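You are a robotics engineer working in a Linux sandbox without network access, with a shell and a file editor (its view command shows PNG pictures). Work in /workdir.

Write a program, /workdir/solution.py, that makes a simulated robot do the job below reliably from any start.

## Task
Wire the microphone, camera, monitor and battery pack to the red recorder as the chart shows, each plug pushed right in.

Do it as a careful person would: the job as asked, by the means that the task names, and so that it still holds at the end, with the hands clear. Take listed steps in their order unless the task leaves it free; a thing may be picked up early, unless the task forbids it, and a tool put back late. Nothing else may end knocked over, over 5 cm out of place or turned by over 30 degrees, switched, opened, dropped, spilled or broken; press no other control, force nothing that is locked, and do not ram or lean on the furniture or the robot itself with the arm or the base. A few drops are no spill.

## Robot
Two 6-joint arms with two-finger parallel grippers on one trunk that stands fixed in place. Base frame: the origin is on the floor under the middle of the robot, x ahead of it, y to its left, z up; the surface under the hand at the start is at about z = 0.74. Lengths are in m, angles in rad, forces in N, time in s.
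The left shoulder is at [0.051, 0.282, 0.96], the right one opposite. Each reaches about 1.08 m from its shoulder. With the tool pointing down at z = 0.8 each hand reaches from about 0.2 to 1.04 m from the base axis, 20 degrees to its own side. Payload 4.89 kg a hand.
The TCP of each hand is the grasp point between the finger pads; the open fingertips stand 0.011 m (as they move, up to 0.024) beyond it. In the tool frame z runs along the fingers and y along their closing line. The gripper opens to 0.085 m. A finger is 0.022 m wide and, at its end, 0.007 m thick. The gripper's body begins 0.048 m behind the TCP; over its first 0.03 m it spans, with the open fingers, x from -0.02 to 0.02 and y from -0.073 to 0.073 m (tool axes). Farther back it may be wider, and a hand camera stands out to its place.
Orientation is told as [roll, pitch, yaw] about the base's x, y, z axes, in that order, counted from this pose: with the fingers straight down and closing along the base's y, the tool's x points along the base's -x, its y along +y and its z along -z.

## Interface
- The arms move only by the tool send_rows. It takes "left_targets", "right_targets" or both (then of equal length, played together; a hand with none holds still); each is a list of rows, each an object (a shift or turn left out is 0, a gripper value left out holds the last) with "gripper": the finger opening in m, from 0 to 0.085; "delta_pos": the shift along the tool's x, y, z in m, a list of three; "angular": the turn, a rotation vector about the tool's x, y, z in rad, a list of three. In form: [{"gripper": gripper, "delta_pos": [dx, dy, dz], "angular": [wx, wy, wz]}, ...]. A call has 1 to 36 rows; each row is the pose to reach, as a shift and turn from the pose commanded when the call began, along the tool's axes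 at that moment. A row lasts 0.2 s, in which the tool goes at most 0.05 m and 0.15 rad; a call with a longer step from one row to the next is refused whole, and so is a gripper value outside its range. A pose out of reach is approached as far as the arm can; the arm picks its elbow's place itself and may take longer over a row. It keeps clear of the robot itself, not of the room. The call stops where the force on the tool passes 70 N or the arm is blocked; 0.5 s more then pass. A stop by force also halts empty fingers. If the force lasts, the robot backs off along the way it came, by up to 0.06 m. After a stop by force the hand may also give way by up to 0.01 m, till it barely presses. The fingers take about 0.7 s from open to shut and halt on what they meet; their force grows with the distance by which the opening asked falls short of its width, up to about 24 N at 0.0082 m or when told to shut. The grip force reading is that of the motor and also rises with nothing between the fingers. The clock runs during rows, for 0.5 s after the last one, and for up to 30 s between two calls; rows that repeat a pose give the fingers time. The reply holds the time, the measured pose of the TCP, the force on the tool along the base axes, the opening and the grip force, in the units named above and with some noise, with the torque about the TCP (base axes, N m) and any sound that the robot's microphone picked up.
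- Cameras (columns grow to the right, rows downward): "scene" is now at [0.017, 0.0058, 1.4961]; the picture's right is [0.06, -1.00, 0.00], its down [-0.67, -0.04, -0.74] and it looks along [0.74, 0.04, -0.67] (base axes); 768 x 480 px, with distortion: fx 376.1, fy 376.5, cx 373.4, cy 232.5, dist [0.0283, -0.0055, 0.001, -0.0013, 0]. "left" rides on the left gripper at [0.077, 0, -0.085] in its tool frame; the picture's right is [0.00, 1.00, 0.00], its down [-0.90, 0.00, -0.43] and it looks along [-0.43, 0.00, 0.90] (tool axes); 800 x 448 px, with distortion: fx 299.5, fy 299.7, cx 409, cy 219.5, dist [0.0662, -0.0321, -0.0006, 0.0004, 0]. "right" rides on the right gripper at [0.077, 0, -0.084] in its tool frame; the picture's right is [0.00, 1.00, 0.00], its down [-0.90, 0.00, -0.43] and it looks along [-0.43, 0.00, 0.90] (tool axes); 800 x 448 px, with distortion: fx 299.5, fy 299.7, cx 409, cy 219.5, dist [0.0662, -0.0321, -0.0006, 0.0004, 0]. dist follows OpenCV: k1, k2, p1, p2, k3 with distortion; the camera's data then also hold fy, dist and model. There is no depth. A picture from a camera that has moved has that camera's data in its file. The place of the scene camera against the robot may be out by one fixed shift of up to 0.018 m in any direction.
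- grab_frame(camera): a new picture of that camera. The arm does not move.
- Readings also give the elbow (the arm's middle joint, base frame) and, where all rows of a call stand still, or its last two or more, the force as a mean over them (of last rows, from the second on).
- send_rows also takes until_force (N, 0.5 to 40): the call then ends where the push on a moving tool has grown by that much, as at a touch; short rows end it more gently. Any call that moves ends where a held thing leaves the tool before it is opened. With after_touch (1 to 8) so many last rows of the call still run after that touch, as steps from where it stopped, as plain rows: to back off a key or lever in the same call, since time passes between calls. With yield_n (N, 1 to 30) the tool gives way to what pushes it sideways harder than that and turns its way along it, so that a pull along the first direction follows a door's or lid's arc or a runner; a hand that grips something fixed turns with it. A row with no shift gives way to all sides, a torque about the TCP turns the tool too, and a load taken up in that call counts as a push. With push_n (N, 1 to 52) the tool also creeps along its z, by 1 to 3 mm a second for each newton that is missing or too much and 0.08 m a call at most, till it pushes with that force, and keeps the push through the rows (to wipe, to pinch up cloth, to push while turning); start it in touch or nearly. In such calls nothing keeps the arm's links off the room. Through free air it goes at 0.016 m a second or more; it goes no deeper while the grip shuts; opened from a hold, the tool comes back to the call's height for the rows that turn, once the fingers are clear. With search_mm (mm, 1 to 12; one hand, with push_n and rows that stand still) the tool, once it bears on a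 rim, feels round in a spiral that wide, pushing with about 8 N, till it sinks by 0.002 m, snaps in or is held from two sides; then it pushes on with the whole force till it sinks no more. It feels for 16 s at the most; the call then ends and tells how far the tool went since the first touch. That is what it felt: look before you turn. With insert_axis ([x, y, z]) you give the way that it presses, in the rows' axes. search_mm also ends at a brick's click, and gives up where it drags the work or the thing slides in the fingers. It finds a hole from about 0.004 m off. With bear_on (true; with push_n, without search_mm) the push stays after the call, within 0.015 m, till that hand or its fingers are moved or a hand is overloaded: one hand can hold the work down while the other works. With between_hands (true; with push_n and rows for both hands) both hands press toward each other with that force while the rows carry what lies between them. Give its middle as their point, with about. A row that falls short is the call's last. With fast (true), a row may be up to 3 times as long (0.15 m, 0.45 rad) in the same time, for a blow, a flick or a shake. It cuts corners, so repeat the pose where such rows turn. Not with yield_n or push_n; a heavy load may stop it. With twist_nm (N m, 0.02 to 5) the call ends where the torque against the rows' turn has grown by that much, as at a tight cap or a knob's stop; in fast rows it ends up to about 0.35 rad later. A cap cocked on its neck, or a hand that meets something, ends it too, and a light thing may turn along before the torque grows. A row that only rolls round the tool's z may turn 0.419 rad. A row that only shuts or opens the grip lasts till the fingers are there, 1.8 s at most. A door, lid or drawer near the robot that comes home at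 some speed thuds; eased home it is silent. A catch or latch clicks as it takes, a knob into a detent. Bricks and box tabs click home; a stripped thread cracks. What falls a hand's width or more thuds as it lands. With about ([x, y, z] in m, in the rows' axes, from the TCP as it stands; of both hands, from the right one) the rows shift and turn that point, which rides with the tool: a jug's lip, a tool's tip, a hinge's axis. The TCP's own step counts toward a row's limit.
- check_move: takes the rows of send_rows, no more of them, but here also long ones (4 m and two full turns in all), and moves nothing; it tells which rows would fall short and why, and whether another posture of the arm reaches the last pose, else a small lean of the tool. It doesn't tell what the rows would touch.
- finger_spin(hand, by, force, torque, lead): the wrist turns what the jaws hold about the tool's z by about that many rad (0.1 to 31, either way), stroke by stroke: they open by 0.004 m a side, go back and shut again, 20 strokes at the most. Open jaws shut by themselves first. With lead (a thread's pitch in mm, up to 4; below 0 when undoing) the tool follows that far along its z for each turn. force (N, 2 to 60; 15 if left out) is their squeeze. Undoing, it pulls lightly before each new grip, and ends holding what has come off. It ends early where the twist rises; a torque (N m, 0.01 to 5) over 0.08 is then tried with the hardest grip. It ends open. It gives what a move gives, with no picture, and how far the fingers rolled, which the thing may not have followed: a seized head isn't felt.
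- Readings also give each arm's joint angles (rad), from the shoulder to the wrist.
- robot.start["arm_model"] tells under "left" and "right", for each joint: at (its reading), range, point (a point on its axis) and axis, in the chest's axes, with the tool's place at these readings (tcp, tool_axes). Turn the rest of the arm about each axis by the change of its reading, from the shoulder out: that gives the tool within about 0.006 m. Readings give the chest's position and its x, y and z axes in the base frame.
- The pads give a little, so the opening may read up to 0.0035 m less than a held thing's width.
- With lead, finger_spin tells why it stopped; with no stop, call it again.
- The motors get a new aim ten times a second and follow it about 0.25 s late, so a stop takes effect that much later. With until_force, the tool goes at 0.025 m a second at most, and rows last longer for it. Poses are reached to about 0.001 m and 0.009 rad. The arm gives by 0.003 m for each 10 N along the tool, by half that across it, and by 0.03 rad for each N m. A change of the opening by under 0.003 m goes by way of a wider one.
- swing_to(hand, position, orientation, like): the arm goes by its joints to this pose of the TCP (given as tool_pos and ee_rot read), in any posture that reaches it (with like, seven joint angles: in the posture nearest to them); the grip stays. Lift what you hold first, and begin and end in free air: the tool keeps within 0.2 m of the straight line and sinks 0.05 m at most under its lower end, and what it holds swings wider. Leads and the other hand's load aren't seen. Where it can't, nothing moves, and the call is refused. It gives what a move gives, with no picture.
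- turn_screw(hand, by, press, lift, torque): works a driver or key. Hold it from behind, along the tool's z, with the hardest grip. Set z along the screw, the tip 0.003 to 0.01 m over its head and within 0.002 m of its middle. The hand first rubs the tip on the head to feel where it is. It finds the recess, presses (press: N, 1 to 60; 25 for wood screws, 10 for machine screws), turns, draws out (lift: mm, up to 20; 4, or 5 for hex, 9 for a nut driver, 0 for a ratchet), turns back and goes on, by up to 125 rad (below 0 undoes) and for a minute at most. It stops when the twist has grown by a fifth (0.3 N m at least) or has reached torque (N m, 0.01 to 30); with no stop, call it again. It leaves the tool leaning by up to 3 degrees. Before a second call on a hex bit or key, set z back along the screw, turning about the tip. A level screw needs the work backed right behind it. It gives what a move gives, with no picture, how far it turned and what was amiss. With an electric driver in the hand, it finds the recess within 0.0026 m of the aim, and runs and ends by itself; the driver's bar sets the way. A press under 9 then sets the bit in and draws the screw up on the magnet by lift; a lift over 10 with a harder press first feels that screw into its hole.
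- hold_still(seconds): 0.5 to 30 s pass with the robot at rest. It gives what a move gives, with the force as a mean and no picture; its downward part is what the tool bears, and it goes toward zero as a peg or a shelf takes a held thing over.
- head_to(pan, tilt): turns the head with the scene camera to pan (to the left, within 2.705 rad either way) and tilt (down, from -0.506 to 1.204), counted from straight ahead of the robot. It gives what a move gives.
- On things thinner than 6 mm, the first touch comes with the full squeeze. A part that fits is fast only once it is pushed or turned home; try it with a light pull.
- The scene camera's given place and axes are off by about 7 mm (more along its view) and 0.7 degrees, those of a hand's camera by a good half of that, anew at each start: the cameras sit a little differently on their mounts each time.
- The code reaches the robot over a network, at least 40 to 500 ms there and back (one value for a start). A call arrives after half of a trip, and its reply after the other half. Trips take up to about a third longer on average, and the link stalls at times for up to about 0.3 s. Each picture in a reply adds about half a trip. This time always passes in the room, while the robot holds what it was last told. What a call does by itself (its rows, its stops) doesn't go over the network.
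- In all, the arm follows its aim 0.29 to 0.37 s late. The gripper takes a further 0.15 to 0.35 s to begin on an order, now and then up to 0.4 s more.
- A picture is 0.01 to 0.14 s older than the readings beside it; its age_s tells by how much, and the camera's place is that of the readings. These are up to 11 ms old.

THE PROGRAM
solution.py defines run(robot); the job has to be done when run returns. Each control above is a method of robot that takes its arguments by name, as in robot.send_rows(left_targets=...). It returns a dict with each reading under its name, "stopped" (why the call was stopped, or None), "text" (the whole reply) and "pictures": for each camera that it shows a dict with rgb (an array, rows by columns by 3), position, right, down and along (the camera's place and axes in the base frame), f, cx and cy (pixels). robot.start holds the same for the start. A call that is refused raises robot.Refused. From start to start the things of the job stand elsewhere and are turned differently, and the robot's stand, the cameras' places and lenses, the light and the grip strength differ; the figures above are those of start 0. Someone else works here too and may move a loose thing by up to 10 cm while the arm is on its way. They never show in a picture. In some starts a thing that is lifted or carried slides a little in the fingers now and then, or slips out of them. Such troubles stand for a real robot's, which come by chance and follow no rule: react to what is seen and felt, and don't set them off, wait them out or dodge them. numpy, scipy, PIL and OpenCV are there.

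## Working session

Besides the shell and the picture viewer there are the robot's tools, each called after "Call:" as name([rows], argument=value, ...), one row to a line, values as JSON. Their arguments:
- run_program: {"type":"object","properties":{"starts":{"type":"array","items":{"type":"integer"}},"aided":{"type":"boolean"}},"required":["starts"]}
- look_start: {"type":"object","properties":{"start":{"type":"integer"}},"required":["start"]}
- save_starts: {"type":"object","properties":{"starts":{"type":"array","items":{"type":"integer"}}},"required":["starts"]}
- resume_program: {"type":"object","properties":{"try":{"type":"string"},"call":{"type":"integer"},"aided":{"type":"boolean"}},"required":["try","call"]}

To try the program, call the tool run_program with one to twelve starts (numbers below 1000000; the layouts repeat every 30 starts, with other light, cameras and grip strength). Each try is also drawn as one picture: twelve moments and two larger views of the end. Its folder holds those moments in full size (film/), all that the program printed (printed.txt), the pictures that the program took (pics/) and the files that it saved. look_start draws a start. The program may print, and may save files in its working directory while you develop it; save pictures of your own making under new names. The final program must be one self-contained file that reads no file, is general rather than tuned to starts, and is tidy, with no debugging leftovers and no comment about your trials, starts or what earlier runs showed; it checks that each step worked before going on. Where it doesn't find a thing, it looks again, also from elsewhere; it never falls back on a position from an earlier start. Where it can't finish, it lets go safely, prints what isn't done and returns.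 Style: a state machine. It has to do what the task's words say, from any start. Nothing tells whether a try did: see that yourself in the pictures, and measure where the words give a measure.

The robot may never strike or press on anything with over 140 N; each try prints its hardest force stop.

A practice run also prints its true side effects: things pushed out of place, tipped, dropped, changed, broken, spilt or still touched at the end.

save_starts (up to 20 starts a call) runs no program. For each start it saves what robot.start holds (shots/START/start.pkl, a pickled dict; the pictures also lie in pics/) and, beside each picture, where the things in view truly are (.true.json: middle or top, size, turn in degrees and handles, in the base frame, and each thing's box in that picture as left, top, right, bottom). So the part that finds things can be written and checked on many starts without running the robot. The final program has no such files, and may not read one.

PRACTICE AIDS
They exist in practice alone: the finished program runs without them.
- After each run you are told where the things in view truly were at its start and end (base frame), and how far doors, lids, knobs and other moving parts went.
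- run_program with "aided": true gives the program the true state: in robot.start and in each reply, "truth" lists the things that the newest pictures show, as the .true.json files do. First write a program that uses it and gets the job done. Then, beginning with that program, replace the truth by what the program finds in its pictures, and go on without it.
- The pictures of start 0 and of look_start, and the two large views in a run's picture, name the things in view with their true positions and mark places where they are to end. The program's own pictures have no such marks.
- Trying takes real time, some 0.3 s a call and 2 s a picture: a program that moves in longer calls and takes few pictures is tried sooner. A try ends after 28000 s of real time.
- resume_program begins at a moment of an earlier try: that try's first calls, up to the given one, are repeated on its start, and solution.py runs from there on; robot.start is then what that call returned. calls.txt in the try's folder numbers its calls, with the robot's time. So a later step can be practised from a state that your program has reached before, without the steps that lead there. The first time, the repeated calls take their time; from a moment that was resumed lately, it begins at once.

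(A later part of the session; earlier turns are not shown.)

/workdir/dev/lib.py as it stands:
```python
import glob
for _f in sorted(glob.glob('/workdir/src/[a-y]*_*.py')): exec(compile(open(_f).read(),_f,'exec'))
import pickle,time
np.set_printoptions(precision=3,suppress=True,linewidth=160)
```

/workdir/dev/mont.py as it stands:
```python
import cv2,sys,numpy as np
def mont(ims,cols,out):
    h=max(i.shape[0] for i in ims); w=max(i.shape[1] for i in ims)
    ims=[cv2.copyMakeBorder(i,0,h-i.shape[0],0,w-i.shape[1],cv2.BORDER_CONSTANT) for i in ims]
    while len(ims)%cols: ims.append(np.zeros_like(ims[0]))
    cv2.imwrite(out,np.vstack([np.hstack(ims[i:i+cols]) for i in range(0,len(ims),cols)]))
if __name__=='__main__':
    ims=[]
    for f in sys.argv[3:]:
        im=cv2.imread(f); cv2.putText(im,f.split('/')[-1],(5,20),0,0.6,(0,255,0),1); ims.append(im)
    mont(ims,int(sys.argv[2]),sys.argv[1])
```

```bash
cd /workdir; cat src/a_head.py; cat dev/x9.py
```

```text
"""Wire the microphone, camera, monitor and battery pack to the red recorder.

The program surveys the table with both hand cameras, then runs a state machine
that takes one plug at a time: look, choose, take, aim, insert, let go, look again.
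A lead that is caught under the chart or a device is first drawn out with both hands.
"""
import itertools
from dataclasses import dataclass, field, replace

import cv2
import numpy as np
from scipy import fft
from scipy.ndimage import gaussian_filter, maximum_filter1d
from scipy.optimize import least_squares
from scipy.sparse.csgraph import connected_components, dijkstra
from scipy.spatial import cKDTree
from scipy.spatial.transform import Rotation

HANDS = ("left", "right")
SIDE = {"left": 1.0, "right": -1.0}
OTHER = {"left": "right", "right": "left"}
AHEAD, LEFT, UP = np.eye(3)
TABLE = 0.74


class Trouble(Exception):
    """A step did not go as it should."""


# ------------------------------------------------------------------ the things

@dataclass(frozen=True)
class LeadKind:
    length: float   # of the cable between the plugs
    width: float    # of the plug's body
    tip: float      # length of the metal tip

    @property
    def flat(self):
        return self.width > THICK


THICK, BODY = 0.013, 0.030   # of every plug
CABLE = 0.006
LEADS = {
    "blue": LeadKind(0.40, 0.021, 0.009),
    "yellow": LeadKind(0.47, 0.021, 0.009),
    "white": LeadKind(0.41, 0.013, 0.010),
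    "red": LeadKind(0.47, 0.013, 0.014),
}


@dataclass(frozen=True)
class Socket:
    device: str
    label: str
    colour: str
    u: float
    v: float

    def __str__(self):
        return f"{self.colour} plug in {self.device} {self.label}"


# The chart's wiring.
WIRING = {
    "blue": (Socket("recorder", "CAMERA", "blue", -0.023, -0.028),
             Socket("camera", "OUT", "blue", 0.0145, 0.010)),
    "yellow": (Socket("recorder", "SCREEN", "yellow", 0.069, -0.028),
               Socket("monitor", "IN", "yellow", 0.0, -0.036)),
    "white": (Socket("recorder", "POWER", "white", 0.023, -0.028),
              Socket("battery", "OUT", "white", 0.0, -0.026)),
    "red": (Socket("recorder", "MIC", "red", -0.069, -0.028),
            Socket("microphone", "OUT", "red", 0.0, -0.036)),
}
# The recorder's flat plugs go in before its round ones, as the hand must lean along its row
# of sockets for them, and the leads in front before those behind, so that none gets tangled.
SOCKETS = [WIRING[colour][end] for colour, end in (
    ("blue", 0), ("blue", 1), ("white", 1), ("yellow", 1),
    ("yellow", 0), ("white", 0), ("red", 1), ("red", 0))]

# Each device in its own axes (u along its labels, v away from its front): the
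# height of the face with the sockets, and boxes (u0, u1, v0, v1, top) round it.
FACE = {"recorder": 0.0455, "camera": 0.0795, "battery": 0.0615,
        "microphone": 0.0275, "monitor": 0.0275}
SOLIDS = {
    "recorder": [(-0.100, 0.100, -0.052, 0.052, 0.046), (-0.085, 0.085, 0.017, 0.039, 0.055)],
    "camera": [(-0.045, 0.043, -0.011, 0.050, 0.082), (-0.028, 0.028, -0.056, -0.011, 0.072)],
    "battery": [(-0.040, 0.040, -0.052, 0.052, 0.062)],
    "microphone": [(-0.042, 0.042, -0.055, 0.055, 0.028), (-0.020, 0.020, 0.012, 0.052, 0.161)],
    "monitor": [(-0.062, 0.062, -0.055, 0.055, 0.028), (-0.062, 0.062, 0.024, 0.057, 0.055),
                (-0.062, 0.062, 0.031, 0.057, 0.080), (-0.062, 0.062, 0.038, 0.057, 0.110)],
}
CAMERA_PLATE = (-0.059, -0.056, 0), (0.059, 0.056, 0.009)   # white, under the camera
CHART_WIDTH, CHART_SLOPE, CHART_DEPTH = 0.42, 0.305, 0.195
CHART_LEAN = np.radians(30)


# -------------------------------------------------------------------- geometry

def unit(v):
    v = np.asarray(v, float)
    return v / np.linalg.norm(v, axis=-1, keepdims=True)


def level(v):
    return np.asarray(v) * [1, 1, 0]


def distance(a, b):
    return np.linalg.norm(a - b, axis=-1)


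def combinations(*values):
    """Every combination of the values, as one array for each of them."""
    return np.array(list(itertools.product(*values)), float).T


def turn(axis, angle):
    """Rotation matrices about an axis, for one angle or an array of them."""
    return Rotation.from_rotvec(np.asarray(axis) * np.asarray(angle)[..., None]).as_matrix()


def frame(z, x):
    """Axes with the given z and an x as near as can be to the given one."""
    z = unit(z)
    x = unit(x - z * np.sum(x * z, -1, keepdims=True))
    return np.stack([x, np.cross(z, x), z], -1)


def angle_between(a, b):
    """Angle of the rotation that takes axes a to axes b."""
    return np.arccos(np.clip((np.sum(a * b, (-1, -2)) - 1) / 2, -1, 1))


@dataclass(frozen=True)
class Pose:
    """A place p and axes R; both may be stacks."""
    p: np.ndarray
    R: np.ndarray

    def __getitem__(self, index):
        return Pose(self.p[index], self.R[index])

    def __matmul__(self, other):
        return Pose(self.p + (self.R @ other.p[..., None])[..., 0], self.R @ other.R)

    def inverse(self):
        back = np.swapaxes(self.R, -1, -2)
        return Pose(-(back @ self.p[..., None])[..., 0], back)

    def shifted(self, step):
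        p = self.p + step
        return Pose(p, np.broadcast_to(self.R, p.shape + (3,)))

    def points(self, local):
        return self.p[..., None, :] + np.asarray(local) @ np.swapaxes(self.R, -1, -2)

    def local(self, points):
        return (np.asarray(points) - self.p) @ self.R


def stack(poses):
    return Pose(np.concatenate([np.reshape(pose.p, (-1, 3)) for pose in poses]),
                np.concatenate([np.reshape(pose.R, (-1, 3, 3)) for pose in poses]))


def on_table(x, y, yaw):
    return Pose(np.array([x, y, TABLE]), turn(UP, yaw))


def yaw_of(direction):
    return np.arctan2(direction[..., 1], direction[..., 0])


STROKE=0.11
def xpull(self):
    arms,snag,chart,scene=self.arms,self.snag,self.scene.room.chart,self.scene
    if min(snag.entries.values())>0.14: hand=max(HANDS,key=lambda h:-chart.local(snag.ends[h].p)[1])
    else: hand=max(snag.entries,key=snag.entries.get)
    other=OTHER[hand]; plug=snag.ends[hand]; u,a,z=chart.local(plug.p); out=-SIDE[hand]*chart.R[:,0]
    self.travel_empty(other,station(other,PARK))
    hold=plan_hold(other,chart,scene.obstacles(parked_arm(hand))); arm=arm_at(other,hold,hand_balls(0))
    G=scene.grasps(hand,'red',plug,arm,90,FOR_SHIFTING); obs=scene.obstacles(arm,'red')
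    cost=G.cost+sum(pose_cost(hand,G.tool.shifted((d-abs(u))*out+0.012*AHEAD+0.003*UP),body_balls(0.016),obs) for d in (0.245,0.30,0.245+STROKE))
    k=np.argmin(cost); move=Move(hand,'red',plug,G[k],cost[k])
    print(hand,_mm(list(snag.entries.values())),'cost',round(move.cost),'pitch',round(np.degrees(np.arccos(move.grasp.held.R[2,2]))),'roll',round(np.degrees(move.grasp.roll)))
    if cost[k]>80: raise _Abort
    self.reach_for(move); self.close_on(move); arms.shift(hand,0.001*UP); T0=arms.pose(hand)
    along=hold.R[:,2]; self.travel_empty(other,hold.shifted(-0.04*along)); self.shut(other)
    arms.line(other,hold.shifted(0.02*along),until_force=6); arms.bear_on(other,30,-chart_panel(chart).R[:,2])
    back=-chart_panel(chart).local(arms.pose(other).points([(0,0,FINGERTIP)])[0])[2]/np.cos(CHART_LEAN)+0.004
    print('chart back',_mm(back),'hold',round(arms.force(other)))
    def tell():
        o=arms.robot.r.grab_frame(camera='scene'); T=o.get('truth',[])
        cv2.imwrite(f's{arms.robot.calls}.jpg',np.asarray(o['pictures']['scene']['rgb'],np.uint8)[...,::-1])
        T=T+arms.robot.r.grab_frame(camera=other).get('truth',[])
        D={(t['name'][-5:],*_mm(chart.local(t['centre'])).round().astype(int).tolist()) for t in T if t['name'] in('red plug','red lead','wiring chart')}
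        print('|',sorted(D))
        return [d[1]/1000 for d in D if d[0]=='chart']
    at=lambda d,h=0:T0.shifted((d-abs(u))*out+np.clip(back,0,0.012)*AHEAD+h*UP)
    start=abs(u); free=0
    for stroke in range(5):
        F=[]
        for d in np.linspace(start,0.245+STROKE,5)[1:]:
            st=arms.line(hand,at(d,0.002),until_force=22); F.append(arms.force(hand))
            print(f'{F[-1]:.0f}/{arms.force(other):.0f}{"!" if st else ""}',end=' ')
            if st or F[-1]>30 or arms.opening(hand)<0.003: break
        print('w',round(1000*arms.opening(hand),1),end=' '); c=tell()
        if c and abs(c[0])>0.012 or arms.force(other)<15: print('chart moved'); break
        free+=max(F)<2.5
        if free==2: break
        arms.line(hand,arms.pose(hand).shifted(-0.003*out-0.001*UP)); arms.grip(hand,0.02); start=0.245
        arms.line(hand,at(start,0.002),until_force=6); arms.grip(hand,0.011); arms.shift(hand,-0.008*UP,until_force=3)
        print('   regrip',round(1000*arms.grip(hand,0),1),end=' ')
        if arms.opening(hand)<0.002: arms.robot.grab_frame(hand); break
    raise _Abort
Job.draw_nearer=xpull
```

```bash
cd /workdir; ls runs | tail -40; ls shots | head -50; cat dev/side.py; cat dev/pf.py; cat dev/fv.py
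```

```text
028_start150
028_start151
028_start154
028_start155
028_start156
028_start157
028_start158
028_start160
028_start163
028_start168
028_start171
028_start176
029_start182
029_start189
029_start191
029_start193
029_start196
029_start197
029_start199
029_start201
029_start203
029_start204
029_start206
029_start207
030_start134
030_start182
030_start189
030_start193
030_start196
030_start197
030_start201
030_start206
031_start182
031_start189
031_start193
031_start196
031_start197
031_start199
031_start201
031_start207
0
1
10
11
12
13
14
15
16
17
18
19
2
20
21
22
23
24
25
26
27
28
29
3
4
5
6
7
8
9
exec(open('dev/lib.py').read()); exec(open('dev/rp.py').read())
import re
S={}
for f in sorted(glob.glob('runs/02[6-9]_start*/001_survey.pkl')):
    s=int(re.search(r'start(\d+)',f).group(1))
    try: sc=_unplain(pickle.load(open(f,'rb'))['after'])['scene']
    except Exception as e: continue
    if sc and len(sc.loose['red'])==2 and s%30 in (2,6,9,11,12,13,14,16,17,19,21,23,24,25,26,27,29): S[s%30]=sc
ims=[]
for s,sc in sorted(S.items()):
    im=np.full((200,500,3),255,np.uint8); ch=sc.room.chart
    def px(p): q=ch.local(p); return np.round(np.stack([250+q[...,0]*420,75-q[...,1]*420],-1)).astype(np.int32)
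    for name,solids in sc.room.solids().items():
        if name in('table','walls','chart'): continue
        for P,h in solids:
            c=P.points(np.array([(-1,-1,0),(1,-1,0),(1,1,0),(-1,1,0)])*h); top=P.p[2]+h[2]-TABLE
            cv2.polylines(im,[px(c)],True,(0,0,0) if top>0.1 else (150,150,150),1)
    cv2.polylines(im,[px(ch.points([(-.21,0,0),(.21,0,0),(.21,.19,0),(-.21,.19,0)]))],True,(0,150,0),1)
    cv2.line(im,tuple(px(ch.points([(.565,-1,0)])[0]).tolist()),tuple(px(ch.points([(.565,1,0)])[0]).tolist()),(0,0,0))
    for col,bg in dict(red=(0,0,255),yellow=(0,200,230),white=(180,180,180),blue=(255,0,0)).items():
        for q in px(sc.cables[col]): cv2.circle(im,tuple(q.tolist()),0,bg)
        for p in sc.loose[col]: cv2.line(im,*[tuple(x.tolist()) for x in px(p.points([(0,0,-.02),(0,0,.025)]))],bg,4)
    cv2.putText(im,f'{s} x{ch.p[0]:.2f} y{ch.p[1]:.2f}',(180,30),0,0.5,(0,0,0)); im[:,-1]=0; im[-1]=0; ims.append(im)
mont(ims,3,'view/a.png')
# force profiles of hauls
import sys,glob,re,numpy as np
for r in sys.argv[1:]:
  for f in sorted(glob.glob(f'runs/{int(r):03d}_start*/log.txt'),key=lambda f:int(re.search(r'start(\d+)',f).group(1))%30):
    s=int(re.search(r'start(\d+)',f).group(1)); out=[]
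    for blk in open(f).read().split('== ')[1:]:
        n=blk.split()[0]
        if n in('draw_out','lead_round','draw_nearer'):
            F=[np.linalg.norm(np.array(m.split(),float)) for m in re.findall(r" F\[([^\]]*)\]",blk)]; O=re.findall(r" o(\d+) ",blk) or [""]*len(F); w=re.findall(r' w0\.0(\d+)',blk); t=re.search('TROUBLE (.{0,60})',blk)
            out.append(f'   {n[:6]} w{w[len(w)//2] if w else ""} '+' '.join(f"{x:.0f}"+("/"+o if n=="draw_out" and o else "") for x,o in zip(F,O))+(' !'+t.group(1) if t else ''))
        elif n=='survey':
            m=re.search(r'snags (.*)',blk); t=re.search('TROUBLE (.{0,60})',blk); out.append('   S '+(re.sub(r"[ '\(\)\[\]]+|array",' ',m.group(1)) if m else '-')+(' !'+t.group(1) if t else ''))
        elif n in('take_caught','hold_chart','clasp_device','lift_off'):
            m=re.search(r'plan (.{0,5}).*(cost.*roll \S+)',blk); t=re.search('TROUBLE (.{0,60})',blk); out.append(f'   {n[:6]} '+(m.group(1)+' '+m.group(2) if m else '')+(' !'+t.group(1) if t else ''))
    if len(out)>1: print(r,s,f'({s%30})'); print(re.sub(r'\n   (S|take_c|hold_c|clasp_|lift_o)',r' | \1','\n'.join(out)))
# haul steps in chart axes: fingertip place (u,ahead,h) and force
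import sys,glob,re
exec(open('dev/lib.py').read()); exec(open('dev/rp.py').read())
for arg in sys.argv[1:]:
    r,s,name,k=arg.split(':'); d=f'runs/{int(r):03d}_start{s}'
    ch=_unplain(pickle.load(open(d+'/001_survey.pkl','rb'))['after'])['scene'].room.chart
    blk=[b for b in open(d+'/log.txt').read().split('== ')[1:] if b.split()[0]==name][int(k)]
    out=[]
    for m in re.finditer(r'^\d+ t\d+ (\w) .*?p\[([^\]]*)\] F\[([^\]]*)\] o(\d+) T(\S+) w0\.0(\d+)',blk,re.M):
        p=ch.local(np.array(m[2].split(),float)/1000)*1000; F=np.array(m[3].split(),float)@ch.R
        if np.linalg.norm(F)>2.5 or out: out.append(f'({p[0]:.0f},{p[1]:.0f},{p[2]:.0f})F{F[0]:.0f},{F[1]:.0f},{F[2]:.0f}/{m[4]}')
    print(arg,m[1],' '.join(out[:14]))
```

```bash
cd /workdir; python3 dev/pf.py 29 2>&1 | cut -c1-260 | head -70
```

```text
29 182 (2)
   S  red , chart ,   156. , 210. , 102.3, 48.2 
   draw_n w  | take_c right cost 1.0/2.5 pitch 90 roll 6 | hold_c 
   draw_o w132 0/7 5/8 4/7 5/7 5/7 8/8 29/32 1/1 !a move was stopped: stopped in row 3 (left hand): the force  | S  red , chart ,   183. , 204.5, 96.7, 24. 
   draw_n w  | take_c left  cost 9.6/10.6 pitch 70 roll -6
   lead_r w176 1 1 1 1 1 1 1 1 1 1 1 1 1 !the fingers hold more than the red plug | S  red , chart ,   182.3, 210. , 95.7, 21.8 
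   draw_n w  | take_c left  cost 9.1/13.1 pitch 70 roll 0
   lead_r w131 1 0 1 1 1 0 1 1 2 3 3 2 1 2 1 2 1 2 1 1 1 1 1 0 0 | hold_c 
   draw_o w130 0/4 1/5 1/2 1/4 0/3 1/4 1/3 1/2 4/7 3/6 4/7 4/8 4/9 7/9 6/11 5/7 6/8 7/5 19/8 12/9 1/1 !a move was stopped: stopped in row 2 (left hand): the held t | S  white , recorder , None , yellow , chart ,   35.3, 44.6, 121.3, 311.6 
29 189 (9)
   S  red , chart ,   210. , 210. , 45.9, 47.7 
   draw_n w  | take_c left  cost 5.5/7.5 pitch 80 roll -6
   lead_r w133 1 1 1 1 1 1 1 6 7 11 20 20 28 20 13 22 16 0 2 1 2 0 1 1 | hold_c 
   draw_o w128 4/5 2/6 3/5 4/6 4/7 4/8 11/18 6/13 15/29 1/5 !a move was stopped: stopped in row 3 (left hand): the held t | S  red , chart ,   177. , 150.5, 79.8, 40.8 
   draw_n w  | take_c left  cost 0.8/1.8 pitch 90 roll 0 | hold_c 
   draw_o w128 1/7 4/7 5/8 4/10 3/7 5/6 6/8 4/7 6/6 6/7 7/8 8/11 7/10 11/10 0/1 1/6 0/5 1/5 0/6 1/6 1/1 0/1 1/1 | S  yellow , chart ,   210. , -101.8, 79.8, 323.6 
   draw_n w  | take_c left  cost 9.7/13.5 pitch 80 roll 12 | hold_c 
   draw_o w207 1/7 2/7 1/6 2/7 2/8 0/4 2/5 1/6 1/5 1/4 1/6 1/6 1/5 0/6 0/1 1/1 1/1 | S -
29 191 (11)
   S  red , chart ,   210. , 210. , 47.6, 46.7 
   draw_n w232 0 1 1 0 0 1 0 1 1 3 2 1 4 2 1 4 3 9 15 1 1 1 1 1 1 0 1 1 1 0 1 1 4 1 1 3 1 2 3 6 8 15 0 0 1 1 | S  red , chart ,   210. , 210. , 45.3, 42. 
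   draw_n w180 0 0 1 1 1 1 0 1 2 4 2 3 3 1 1 1 1 | S  red , chart ,   210. , 210. , 46.9, 39.7 
   draw_n w  | take_c left  cost 3.6/4.7 pitch 110 roll 0
   lead_r w127 1 1 1 1 1 2 1 1 4 1 4 7 10 10 13 15 29 46 !the red lead is stuck fast | S  red , chart ,   210. , 210. , 20.6, 43.4 
   draw_n w  | take_c left  cost 4.6/8.8 pitch 110 roll -6
   lead_r w219 1 2 !the red plug is not where it was seen | S  red , chart ,   194. , 210. , 35.5, 42.5 
   draw_n w  | take_c left  cost 5.1/12.3 pitch 110 roll 6
   lead_r w128 1 1 1 0 1 1 2 5 10 24 39 !the red lead is stuck fast | S  red , chart ,   191.1, 210. , 39.2, 41.2 
29 193 (13)
   S  red , chart ,   -67. , 210. , 326.7, 45.4 
   draw_n w142 0 1 0 1 1 1 2 2 1 3 3 1 2 3 5 7 7 1 0 0 0 | S  red , chart ,   -69. , 210. , 328.2, 46. 
   draw_n w  | take_c right cost 5.4/7.1 pitch 110 roll 12 | hold_c 
   draw_o w133 1/6 2/4 2/8 3/6 4/8 4/7 10/10 22/30 5/14 5/11 3/11 5/14 1/3 1/7 1/6 1/1 1/1 1/1 | S  red , chart ,   -182.6, 210. , 348.4, 92. 
29 196 (16)
   S  red , chart ,   -6. , 210. , 256. , 51.9 
   draw_n w  | take_c right cost 0.9/3.0 pitch 90 roll 6 | hold_c 
   draw_o w126 1/5 2/7 4/6 4/8 4/8 6/10 9/14 9/17 10/23 4/8 5/9 6/11 1/3 1/5 1/3 1/5 1/6 1/5 1/0 1/1 1/1 | S  red , chart ,   -79.9, 210. , 288.2, 76.4 
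29 197 (17)
   S  red , chart ,   210. , 210. , 55.9, 41.4 
   draw_n w  | take_c left  cost 9.4/11.0 pitch 90 roll -18
   lead_r w132 1 0 1 1 1 1 3 1 3 5 8 13 15 19 25 12 4 4 6 1 1 0 2 1 1 1 | hold_c 
   draw_o w132 2/5 4/4 4/5 4/6 4/8 5/8 7/12 13/27 4/11 4/10 5/9 6/10 6/10 4/8 7/9 8/10 9/12 8/12 11/15 12/16 15/15 14/17 1/5 1/6 0/1 1/2 0/1 | S -
29 199 (19)
   S  red , chart ,   210. , 210. , 46.5, 49.1 
   draw_n w  | take_c left  cost 2.0/3.7 pitch 90 roll -6
   lead_r w133 1 1 1 1 2 1 1 1 1 2 4 4 11 5 3 4 7 2 1 1 1 1 1 0 | hold_c 
   draw_o w127 1/8 2/7 1/5 1/4 0/5 4/7 7/13 3/4 4/7 3/7 1/6 1/3 0/6 2/6 1/6 1/6 5/5 10/9 9/8 9/12 11/14 2/1 1/4 1/5 1/1 1/1 0/1 | S  red , chart ,   -40. , 116.1, 311.3, 57.7 
29 201 (21)
   S  red , chart ,   210. , 210. , 45.2, 50.7 
   draw_n w  | take_c left  cost 0.9/2.5 pitch 90 roll 0
   lead_r w132 0 1 1 1 1 0 2 3 3 3 10 6 9 6 3 4 5 6 2 1 1 1 1 1 1 | hold_c 
   draw_o w131 3/4 5/7 4/7 4/6 4/7 5/9 16/21 4/9 !a move was stopped: stopped in row 3 (right hand): the force | S  yellow , chart ,   210. , -203.4, 100.4, 411.9 , red , chart ,   210. , 118.2, 50.3, 47.2 
   draw_n w  | take_c left  cost 3.8/5.7 pitch 80 roll 0 !the fingers met something on their way to the plug | S  yellow , chart ,   210. , -202.6, 99.3, 412.2 , red , chart ,   210. , 118.3, 49.6, 46.7 
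   draw_n w  | take_c left  cost 4.9/9.9 pitch 90 roll 6 | hold_c 
   draw_o w209 2/6 6/9 1/6 1/7 1/7 1/5 1/6 1/6 1/6 1/6 1/6 1/1 1/2 0/1 | S  yellow , chart ,   185.9, -64.8, 69.2, 188.1 , red , chart ,   210. , 117.3, 53.9, 47.3 
   draw_n w  | take_c left  cost 4.3/4.9 pitch 100 roll 6 | hold_c 
   draw_o w133 1/5 4/7 5/8 6/12 19/33 1/2 !a move was stopped: stopped in row 3 (right hand): the force | S -
29 203 (23)
   S  red , chart ,   210. , 176. , 44.9, 81.1 
   draw_n w  | take_c left  cost 4.6/6.2 pitch 100 roll -12
   lead_r w132 1 0 1 0 1 2 1 0 2 4 5 8 7 6 2 0 2 2 4 1 1 2 1 0 2 1 | hold_c 
   draw_o w134 1/6 1/6 3/6 4/6 5/8 1/1 1/5 1/6 1/6 1/5 1/5 0/5 1/5 1/5 1/6 1/6 8/10 9/10 10/10 10/10 14/16 1/2 1/5 2/5 1/1 1/1 1/1 | S -
29 204 (24)
   S  red , chart ,   210. , 148. , 45.9, 110.5 
   draw_n w136 1 1 1 1 1 1 1 1 3 5 9 12 1 1 1 1 | S  red , chart ,   210. , 148.1, 44.1, 109.7 
   draw_n w  | take_c left  cost 2.6/3.9 pitch 100 roll -6 | hold_c 
   draw_o w126 2/5 2/7 4/7 5/6 1/0 1/2 2/8 0/4 0/4 3/4 2/5 1/5 1/8 1/5 2/6 1/5 1/5 0/6 1/6 1/6 1/5 0/5 1/7 1/6 1/1 0/1 0/0 | S -
29 206 (26)
   S  red , chart ,   210. , 210. , 51.7, 42. 
   draw_n w180 0 0 1 1 0 1 1 3 1 2 1 2 1 2 4 3 4 0 1 1 1 1 1 0 !the red plug is not where it was seen | S  red , chart ,   -25. , 185. , 285.2, 64.3 
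```

```bash
cd /workdir; ls shots/9 shots/9/pics runs/029_start189 runs/029_start189/film runs/029_start189/pics | head -90; cat dev/rv.py; cat dev/lib.py; cat dev/rp.py
```

```text
runs/029_start189:
001_survey.pkl
002_choose.pkl
003_take_caught.pkl
004_lead_round.pkl
005_recover.pkl
006_survey.pkl
007_choose.pkl
008_take_caught.pkl
009_recover.pkl
010_survey.pkl
011_choose.pkl
012_take_caught.pkl
013_let_go.pkl
014_survey.pkl
015_choose.pkl
calls.txt
film
film.png
log.txt
pics
printed.txt
solution.py

runs/029_start189/film:
00_0s.png
01_24s.png
02_56s.png
03_84s.png
04_109s.png
05_141s.png
06_169s.png
07_213s.png
08_264s.png
09_359s.png
10_459s.png
11_550s.png

runs/029_start189/pics:
000_left.json
000_left.png
000_right.json
000_right.png
000_scene.json
000_scene.png
005_left.json
005_left.png
006_right.json
006_right.png
008_left.json
008_left.png
010_right.json
010_right.png
012_left.json
012_left.png
013_right.json
013_right.png
016_left.json
016_left.png
017_right.json
017_right.png
020_left.json
020_left.png
021_right.json
021_right.png
023_left.json
023_left.png
024_right.json
024_right.png
031_left.json
031_left.png
043_right.json
043_right.png
103_left.json
103_left.png
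104_right.json
104_right.png
106_left.json
106_left.png
107_right.json
107_right.png
110_left.json
110_left.png
111_right.json
111_right.png
113_left.json
113_left.png
114_right.json
114_right.png
116_left.json
# raw pictures: RUN:START:FILE[.INDEX]
exec(open('dev/lib.py').read()); exec(open('dev/rp.py').read())
ims=[]; k=float(__import__('os').environ.get('K',0.6))
for arg in sys.argv[1:]:
    r,s,*ns=arg.split(':')
    for n in ns:
        n,*idx=n.split('.'); f=glob.glob(f'runs/{int(r):03d}_start{s}/{int(n):03d}_*.pkl')[0]; b,a,V=load(f)
        for i in map(int,idx or [0]): ims.append(txt(cv2.resize(bgr(V[i],0.8),None,fx=k,fy=k,interpolation=cv2.INTER_AREA),f'{s} {f.split("/")[-1][:-4]} {i}'))
mont(ims,int(1500/(800*k)),'view/a.png')
import glob
for _f in sorted(glob.glob('/workdir/src/[a-y]*_*.py')): exec(compile(open(_f).read(),_f,'exec'))
import pickle,time
np.set_printoptions(precision=3,suppress=True,linewidth=160)
# after lib.py: replay of saved states
import glob,sys,re; sys.path.insert(0,'/workdir/dev')
from mont import mont
_ALL=[s for p in WIRING.values() for s in p]; RELIEF=0.01; _src=open('/workdir/dev/dbg.py').read(); exec(_src[_src.index('def _plain'):_src.index('class _Robot')])
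class _R: pass
def load(f):
    d=pickle.load(open(f,'rb')); b,a=_unplain(d['before']),_unplain(d['after']); V=[]
    for cam,p,rd,tr in d['pics']:
        p=dict(p); p['rgb']=cv2.imdecode(p['rgb'],1); ro=_R(); ro.start=rd; A=Arms(ro); balls=[]
        for h in HANDS:
            c,rad,_=arm_balls(h,stack([A.pose(h)]),hand_balls(A.opening(h)) if h!=cam else np.zeros((0,4))); balls.append(np.column_stack([c[0],rad]))
        v=View(cam,p,A.pose(cam),A.opening(cam),np.concatenate(balls)); v.truth=tr or []; v.reading=rd
        V.append(v.calibrate(a['mounts'][cam]) if a['mounts'] else v)
    return b,a,V
def bgr(v,g=0.75): return np.ascontiguousarray((255*(v.raw/255.)**g).astype(np.uint8)[...,::-1])
def wire(img,v,plug,kind,col=(0,255,0),k=1,o=(0,0)):
    c=np.array(list(itertools.product((-1,1),repeat=3)))*[THICK/2,kind.width/2,BODY/2]
    q=(v.project(plug.points(c))[0]+0.5-o)*k-0.5
    for i,j in itertools.combinations(range(8),2):
        if bin(i^j).count('1')==1: cv2.line(img,tuple(np.int32(q[i]*16)),tuple(np.int32(q[j]*16)),col,1,cv2.LINE_AA,4)
    t=(v.project(plug.points([(0,0,BODY/2),(0,0,BODY/2+kind.tip)]))[0]+0.5-o)*k-0.5
    cv2.line(img,tuple(np.int32(t[0]*16)),tuple(np.int32(t[1]*16)),col,1,cv2.LINE_AA,4)
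def txt(img,s): cv2.putText(img,s,(3,13),0,0.42,(0,0,0),3); cv2.putText(img,s,(3,13),0,0.42,(255,255,255),1); return img

def _mm(v): return np.round(1000*np.asarray(v),1)
```

```bash
cd /workdir; K=0.9 python3 dev/rv.py 29:189:1.8.9 29:189:3.0 29:189:4.0; cat shots/9/*scene.true.json | head -c 3000; ls shots/9
```

```text
pics
start.pklcat: 'shots/9/*scene.true.json': No such file or directory
```

View /workdir/view/a.png

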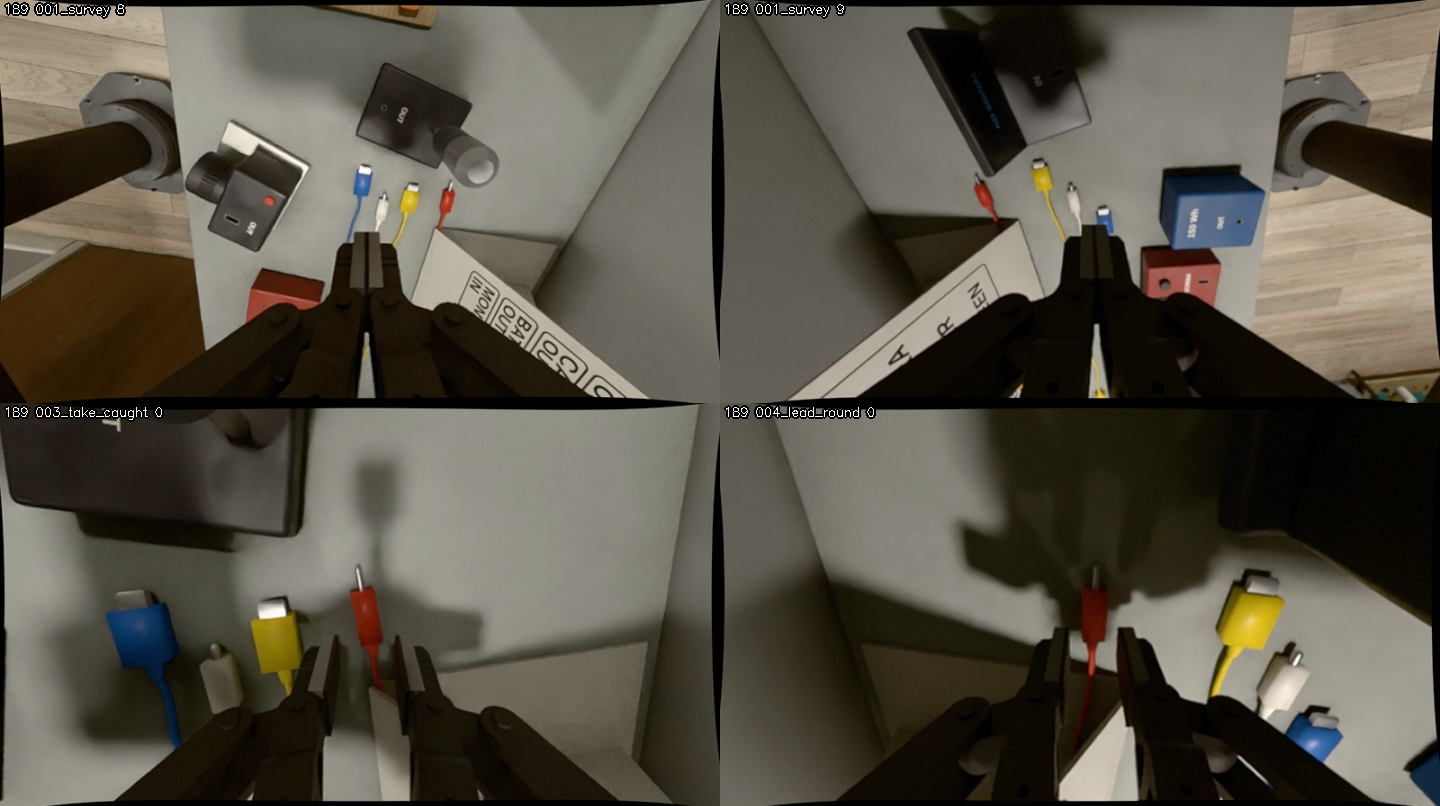

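```bash
cd /workdir; cat src/g1_plan.py; cat src/b_arm.py; cat dev/ed.py
```

```text
# ----------------------------------------------------------------------- grasps

HOVER, STAND_OFF = 0.07, 0.035
HOPELESS = 100
# The pitch is the angle from the plug's axis to the fingers.  A plug that is to be
# wired must sit square in the pads, and the hand must clear the socket's device.
FOR_WIRING = dict(pitches=range(25, 96, 10), yaws=range(-20, 21, 10), rolls=range(-12, 13, 6), flips=(0, 1))
FOR_SHIFTING = dict(pitches=range(40, 131, 10), yaws=(-20, -10, 0, 10, 20),
                    rolls=range(-30, 31, 6), flips=(0, 1))
FOR_PINCHING = dict(pitches=range(60, 121, 15), yaws=(-15, 0, 15), rolls=(-10, 0, 10), flips=(0, 1))


@dataclass
class Grasp:
    """One way, or a stack of ways, to take a plug."""
    tool: Pose      # where the fingers close
    held: Pose      # the plug in tool axes once the pads have squared it up
    width: float    # what the fingers close on
    opening: float  # of the fingers before that
    roll: float     # of the fingers about the plug, as they close
    cost: float

    def __getitem__(self, index):
        return Grasp(*(value[index] for value in vars(self).values()))

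    def best(self):
        return self[np.argmin(self.cost)]


def fingertip_drop(R, opening):
    """How far the fingers' lowest corner lies below the middle between their ends."""
    return 0.011 * np.abs(R[..., 2, 0]) + (opening / 2 + 0.007) * np.abs(R[..., 2, 1])


def pose_cost(hand, poses, tool, obstacles):
    """A cost that is small where the hand is within reach and well clear of everything."""
    centres, radii, room = arm_balls(hand, poses, tool)
    gap = obstacles.clearance(centres, radii)
    return (4 * nearness(gap, 0.006) + 4 * nearness(room, 0.004) + HOPELESS * ((gap < 0) | (room < 0.002))
            + 4 * pressing(obstacles.cable_clearance(centres, radii), 0.008))


def grasp_options(hand, plug, widths, obstacles, best_pitch, pitches, yaws, rolls, flips):
    """Grasps across a plug, whose widths are given along its y and its x."""
    quarter, *angles, flip = combinations(range(4), pitches, yaws, rolls, flips)
    sides = plug.R @ turn(UP, quarter * np.pi / 2)
    usable = (sides[:, 2, 0] > -0.3) & (np.abs(sides[:, 2, 1]) < 0.75)
    quarter, flip, sides = quarter[usable], flip[usable], sides[usable]
    pitch, yaw, roll = np.radians(angles)[:, usable]
    leaning = turn(LEFT, -pitch) @ turn(UP, flip * np.pi)
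    R = sides @ turn(AHEAD, yaw) @ turn(UP, roll) @ leaning
    width = np.where(quarter % 2, widths[1], widths[0])
    opening = width + 0.009 + 0.002 * np.round((0.02 * np.abs(yaw) + 0.008 * np.abs(roll)) / 0.002)
    tips = plug.p + (sides @ np.column_stack([0.011 * np.abs(np.cos(pitch)) - 0.0055, 0 * pitch,
                                              0.003 * np.cos(pitch)])[..., None])[..., 0]
    lift = np.maximum(TABLE + 0.001 + fingertip_drop(R, opening) - tips[:, 2], 0)
    tool = Pose(tips + np.outer(lift, UP) - FINGERTIP * R[..., 2], R)
    centre = (tool.inverse() @ plug).p * [1, 0, 1]
    held = Pose(centre, np.swapaxes(leaning, 1, 2) @ turn(UP, -quarter * np.pi / 2))
    cost = (np.abs(np.degrees(pitch) - best_pitch) / 12 + (yaw / 0.16) ** 2 + (roll / 0.13) ** 2
            + HOPELESS * (lift > 0.013) + flip)
    for size in np.unique(opening):
        these = opening == size
        fingers = np.vstack([finger_balls(size) - [0, 0, back, 0] for back in (0, 0.007, 0.02)])
        fingers = tool[these].points(fingers[:, :3]), fingers[:, 3]
        gap = obstacles.clearance(*fingers, table=False)
        cost[these] += 30 * nearness(gap, 0.0015) + HOPELESS * (gap < 0)
        cost[these] += 10 * ramp(obstacles.cable_clearance(*fingers), 0.0, -0.005)
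        between = tool[these].points([(0, 0, z) for z in (-0.04, -0.02, 0)])
        cost[these] += 20 * ramp(obstacles.cable_clearance(between, size / 2), 0.002, -0.003)
        cost[these] += pose_cost(hand, tool[these], body_balls(size), obstacles)
        cost[these] += pose_cost(hand, tool[these].shifted(-STAND_OFF * R[these, :, 2]),
                                 hand_balls(size), obstacles) / 4
    return Grasp(tool, held, width, opening, roll, cost)


def pinch_options(hand, plug, cable, obstacles):
    """For each of some places on the cable behind a plug, the best grasp on the cable there."""
    grasps = [grasp_options(hand, place, (CABLE, CABLE), obstacles, 90, **FOR_PINCHING).best()
              for place in trace_cable(cable, plug)]
    return [replace(grasp, held=grasp.tool.inverse() @ plug,
                    cost=grasp.cost + 6 + 50 * distance(grasp.tool.p, plug.p)) for grasp in grasps]


def carrying(grasp, kind):
    """Balls for the hand with a plug in it; one that is held by its cable dangles and gives way."""
    plug = [placed(grasp.held, plug_balls(kind))] if grasp.width > CABLE else []
    return np.vstack([hand_balls(grasp.width), *plug])


def wrist_roll(hand, poses):
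    return Posture(hand, poses.p, poses.R[..., 2]).roll_of(poses.R)


def plan_insertion(hand, grasp, socket, room, obstacles, other_end):
    """The best way round for a held plug to sit in a socket: its cost and the plug's turn."""
    spins = np.radians((0, 180) if LEADS[socket.colour].flat else range(0, 360, 15))
    tool = room.seated(socket, spins) @ grasp.held.inverse()
    opening = grasp.width + 0.009
    fingers = tool.points(finger_balls(opening)[:, :3]), finger_balls(opening)[:, 3]
    cost = pose_cost(hand, tool, body_balls(opening), obstacles)
    cost += 4 * nearness(obstacles.clearance(*fingers), 0.002)
    cost += pose_cost(hand, tool.shifted(HOVER * UP), hand_balls(opening), obstacles) / 2
    cost += 0.6 * np.abs(wrist_roll(hand, tool) - wrist_roll(hand, stack([grasp.tool])))
    # The cable should fall away from the hand, not over it.
    away = unit(level(other_end - room.mouth(socket).p))
    arches = other_end[2] > TABLE + 0.03
    cost += (12 if arches else 3) * ramp(-level(tool.R[..., 2]) @ away / 0.7, -0.5, 1) ** 2
    return cost.min(), spins[np.argmin(cost)]


def laying(grasp, plug, spots):
    """Tool poses that put a plug, taken with this grasp, down at the spots."""
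    R = spots.R @ frame(plug.R[:, 2], UP + 1e-6 * AHEAD).T @ grasp.tool.R
    tool = Pose(spots.p - (R @ grasp.held.p[:, None])[..., 0], R)
    tips = tool.p + FINGERTIP * R[..., 2]
    lift = np.maximum(TABLE + 0.002 + fingertip_drop(R, grasp.opening) - tips[..., 2], 0.001)
    return tool.shifted(lift[..., None] * UP)


# ---------------------------------------------------------- the arms as solids

FINGERS_DOWN = np.diag([-1.0, 1.0, -1.0])
ARM_BASE = np.array([0.06, 0.42, 0.96])
UPPER_ARM, FOREARM, WRIST_OFFSET, WRIST_LINK, HAND_LENGTH = 0.425, 0.392, 0.134, 0.1, 0.242
FINGERTIP = 0.0235
ROLL_LIMIT = 2.88


def mirror(hand):
    return np.array([1.0, SIDE[hand], 1.0])


def tilted(hand, p, about_x, about_y, about_z):
    """A tool pose given in degrees for the left hand, mirrored for the right."""
    R = Rotation.from_euler("zxy", [about_z, about_x, about_y], degrees=True).as_matrix()
    m = mirror(hand)
    return Pose(np.asarray(p) * m, R @ FINGERS_DOWN * np.outer(m, m))


class Posture:
    """The arm's links for a stack of tool places and tool directions."""

    def __init__(self, hand, p, z):
        self.m = mirror(hand)
        z = z * self.m
        wrist = p * self.m - HAND_LENGTH * z - ARM_BASE
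        radius = np.maximum(np.hypot(wrist[:, 0], wrist[:, 1]), 0.2)
        swing = yaw_of(wrist) + np.arcsin(WRIST_OFFSET / radius)
        self.out = np.column_stack([np.cos(swing), np.sin(swing), 0 * swing])
        self.across = np.cross(UP, self.out)
        self.z, self.wrist = z, wrist
        self.neutral_x = unit(np.cross(self.across, z))
        self.link = wrist + WRIST_LINK * self.neutral_x
        x, height = np.sum(self.link * self.out, 1), self.link[:, 2]
        self.span = np.hypot(x, height)
        cos_bend = (self.span ** 2 - UPPER_ARM ** 2 - FOREARM ** 2) / (2 * UPPER_ARM * FOREARM)
        bend = np.arccos(np.clip(cos_bend, -1, 1))
        lift = np.arctan2(x, height) - np.arctan2(FOREARM * np.sin(bend),
                                                  UPPER_ARM + FOREARM * np.cos(bend))
        self.elbow = UPPER_ARM * (np.sin(lift)[:, None] * self.out + np.cos(lift)[:, None] * UP)
        # Room, in m, left to the stretched and folded elbow and to the straight wrist.
        self.room = np.minimum.reduce([UPPER_ARM + FOREARM - 0.004 - self.span, self.span - 0.25,
                                       0.2 * (0.92 - np.abs(np.sum(z * self.across, 1)))])

    def roll_of(self, R):
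        x = R[..., 0] * self.m
        return np.arctan2(np.sum(x * np.cross(self.z, self.neutral_x), 1),
                          np.sum(x * self.neutral_x, 1))

    def axes_at(self, roll):
        x = (np.cos(roll)[:, None] * self.neutral_x
             + np.sin(roll)[:, None] * np.cross(self.z, self.neutral_x))
        return frame(self.z * self.m, x * self.m)

    def balls(self):
        """Centres and radii of balls that cover the links up to the wrist."""
        across, link = self.across, self.link
        fore_end = link + 0.127 * across
        balls = [(t * self.elbow - 0.138 * across, 0.065) for t in (0.7, 1.0)]
        balls += [(self.elbow, 0.07)]
        balls += [(self.elbow + t * (fore_end - self.elbow), 0.05) for t in np.linspace(0.2, 1, 7)]
        balls += [(link + t * across, 0.046) for t in (0.15, 0.065, 0.0)]
        balls += [(link + t * across - 0.025 * UP, 0.05) for t in (0.127, 0.065)]
        balls += [(link + t * self.neutral_x, 0.045) for t in (0.025, -0.05)]
        centres = np.stack([centre for centre, _ in balls], 1)
        return (centres + ARM_BASE) * self.m, np.array([radius for _, radius in balls])


def hand_balls(opening):
    """Balls (x, y, z, radius) that cover the gripper, in tool axes."""
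    half = opening / 2
    finger = [(x, half + y, z, r) for x in (-0.006, 0.006)
              for y, z, r in ((0.003, 0.019, 0.005), (0.005, 0.008, 0.007), (0.006, -0.004, 0.007))]
    finger += [(0, 0.6 * half + 0.018, -0.022, 0.016), (0, 0.4 * half + 0.030, -0.046, 0.019),
               (0, 0.048, -0.070, 0.020)]
    body = [(0, 0, -0.062, 0.026), (0, 0, -0.09, 0.038), (-0.036, 0, -0.102, 0.022)]
    body += [(0, 0, z, 0.043) for z in np.linspace(-0.125, -0.275, 5)]
    camera = [(0.082, 0, -0.100, 0.021), (0.056, 0, -0.114, 0.014)]
    return np.array(finger + [(x, -y, z, r) for x, y, z, r in finger] + body + camera)


def finger_balls(opening):
    return hand_balls(opening)[np.r_[0:6, 9:15]]


def body_balls(opening):
    return np.delete(hand_balls(opening), np.r_[0:6, 9:15], 0)


def plug_balls(kind):
    """Balls that cover a plug, in its axes: z toward the tip, y across its width."""
    side = (kind.width - THICK) / 2
    balls = [(0, y, z, 0.0068) for y in {-side, side} for z in (-0.009, 0, 0.009)]
    return np.array(balls + [(0, 0, BODY / 2 + kind.tip - 0.003, 0.003), (0, 0, -0.021, 0.004)])


def placed(pose, balls):
    return np.column_stack([pose.points(balls[:, :3]), balls[:, 3]])


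def arm_balls(hand, poses, tool):
    """Centres and radii of the balls on tool and arm, and the room left to the joints."""
    posture = Posture(hand, poses.p, poses.R[..., 2])
    centres, radii = posture.balls()
    room = np.minimum(posture.room, 0.1 * (ROLL_LIMIT - np.abs(posture.roll_of(poses.R))))
    return (np.concatenate([poses.points(tool[:, :3]), centres], 1),
            np.concatenate([tool[:, 3], radii]), room)


def arm_at(hand, pose, tool):
    centres, radii, _ = arm_balls(hand, stack([pose]), tool)
    return np.column_stack([centres[0], radii])


def sub(path, old, new, count=1):
    path='/workdir/src/'+path if '/' not in path else path
    s=open(path).read()
    assert s.count(old)>=1, (path, old)
    assert count!=1 or s.count(old)==1, (path, old, s.count(old))
    open(path,'w').write(s.replace(old,new))
```

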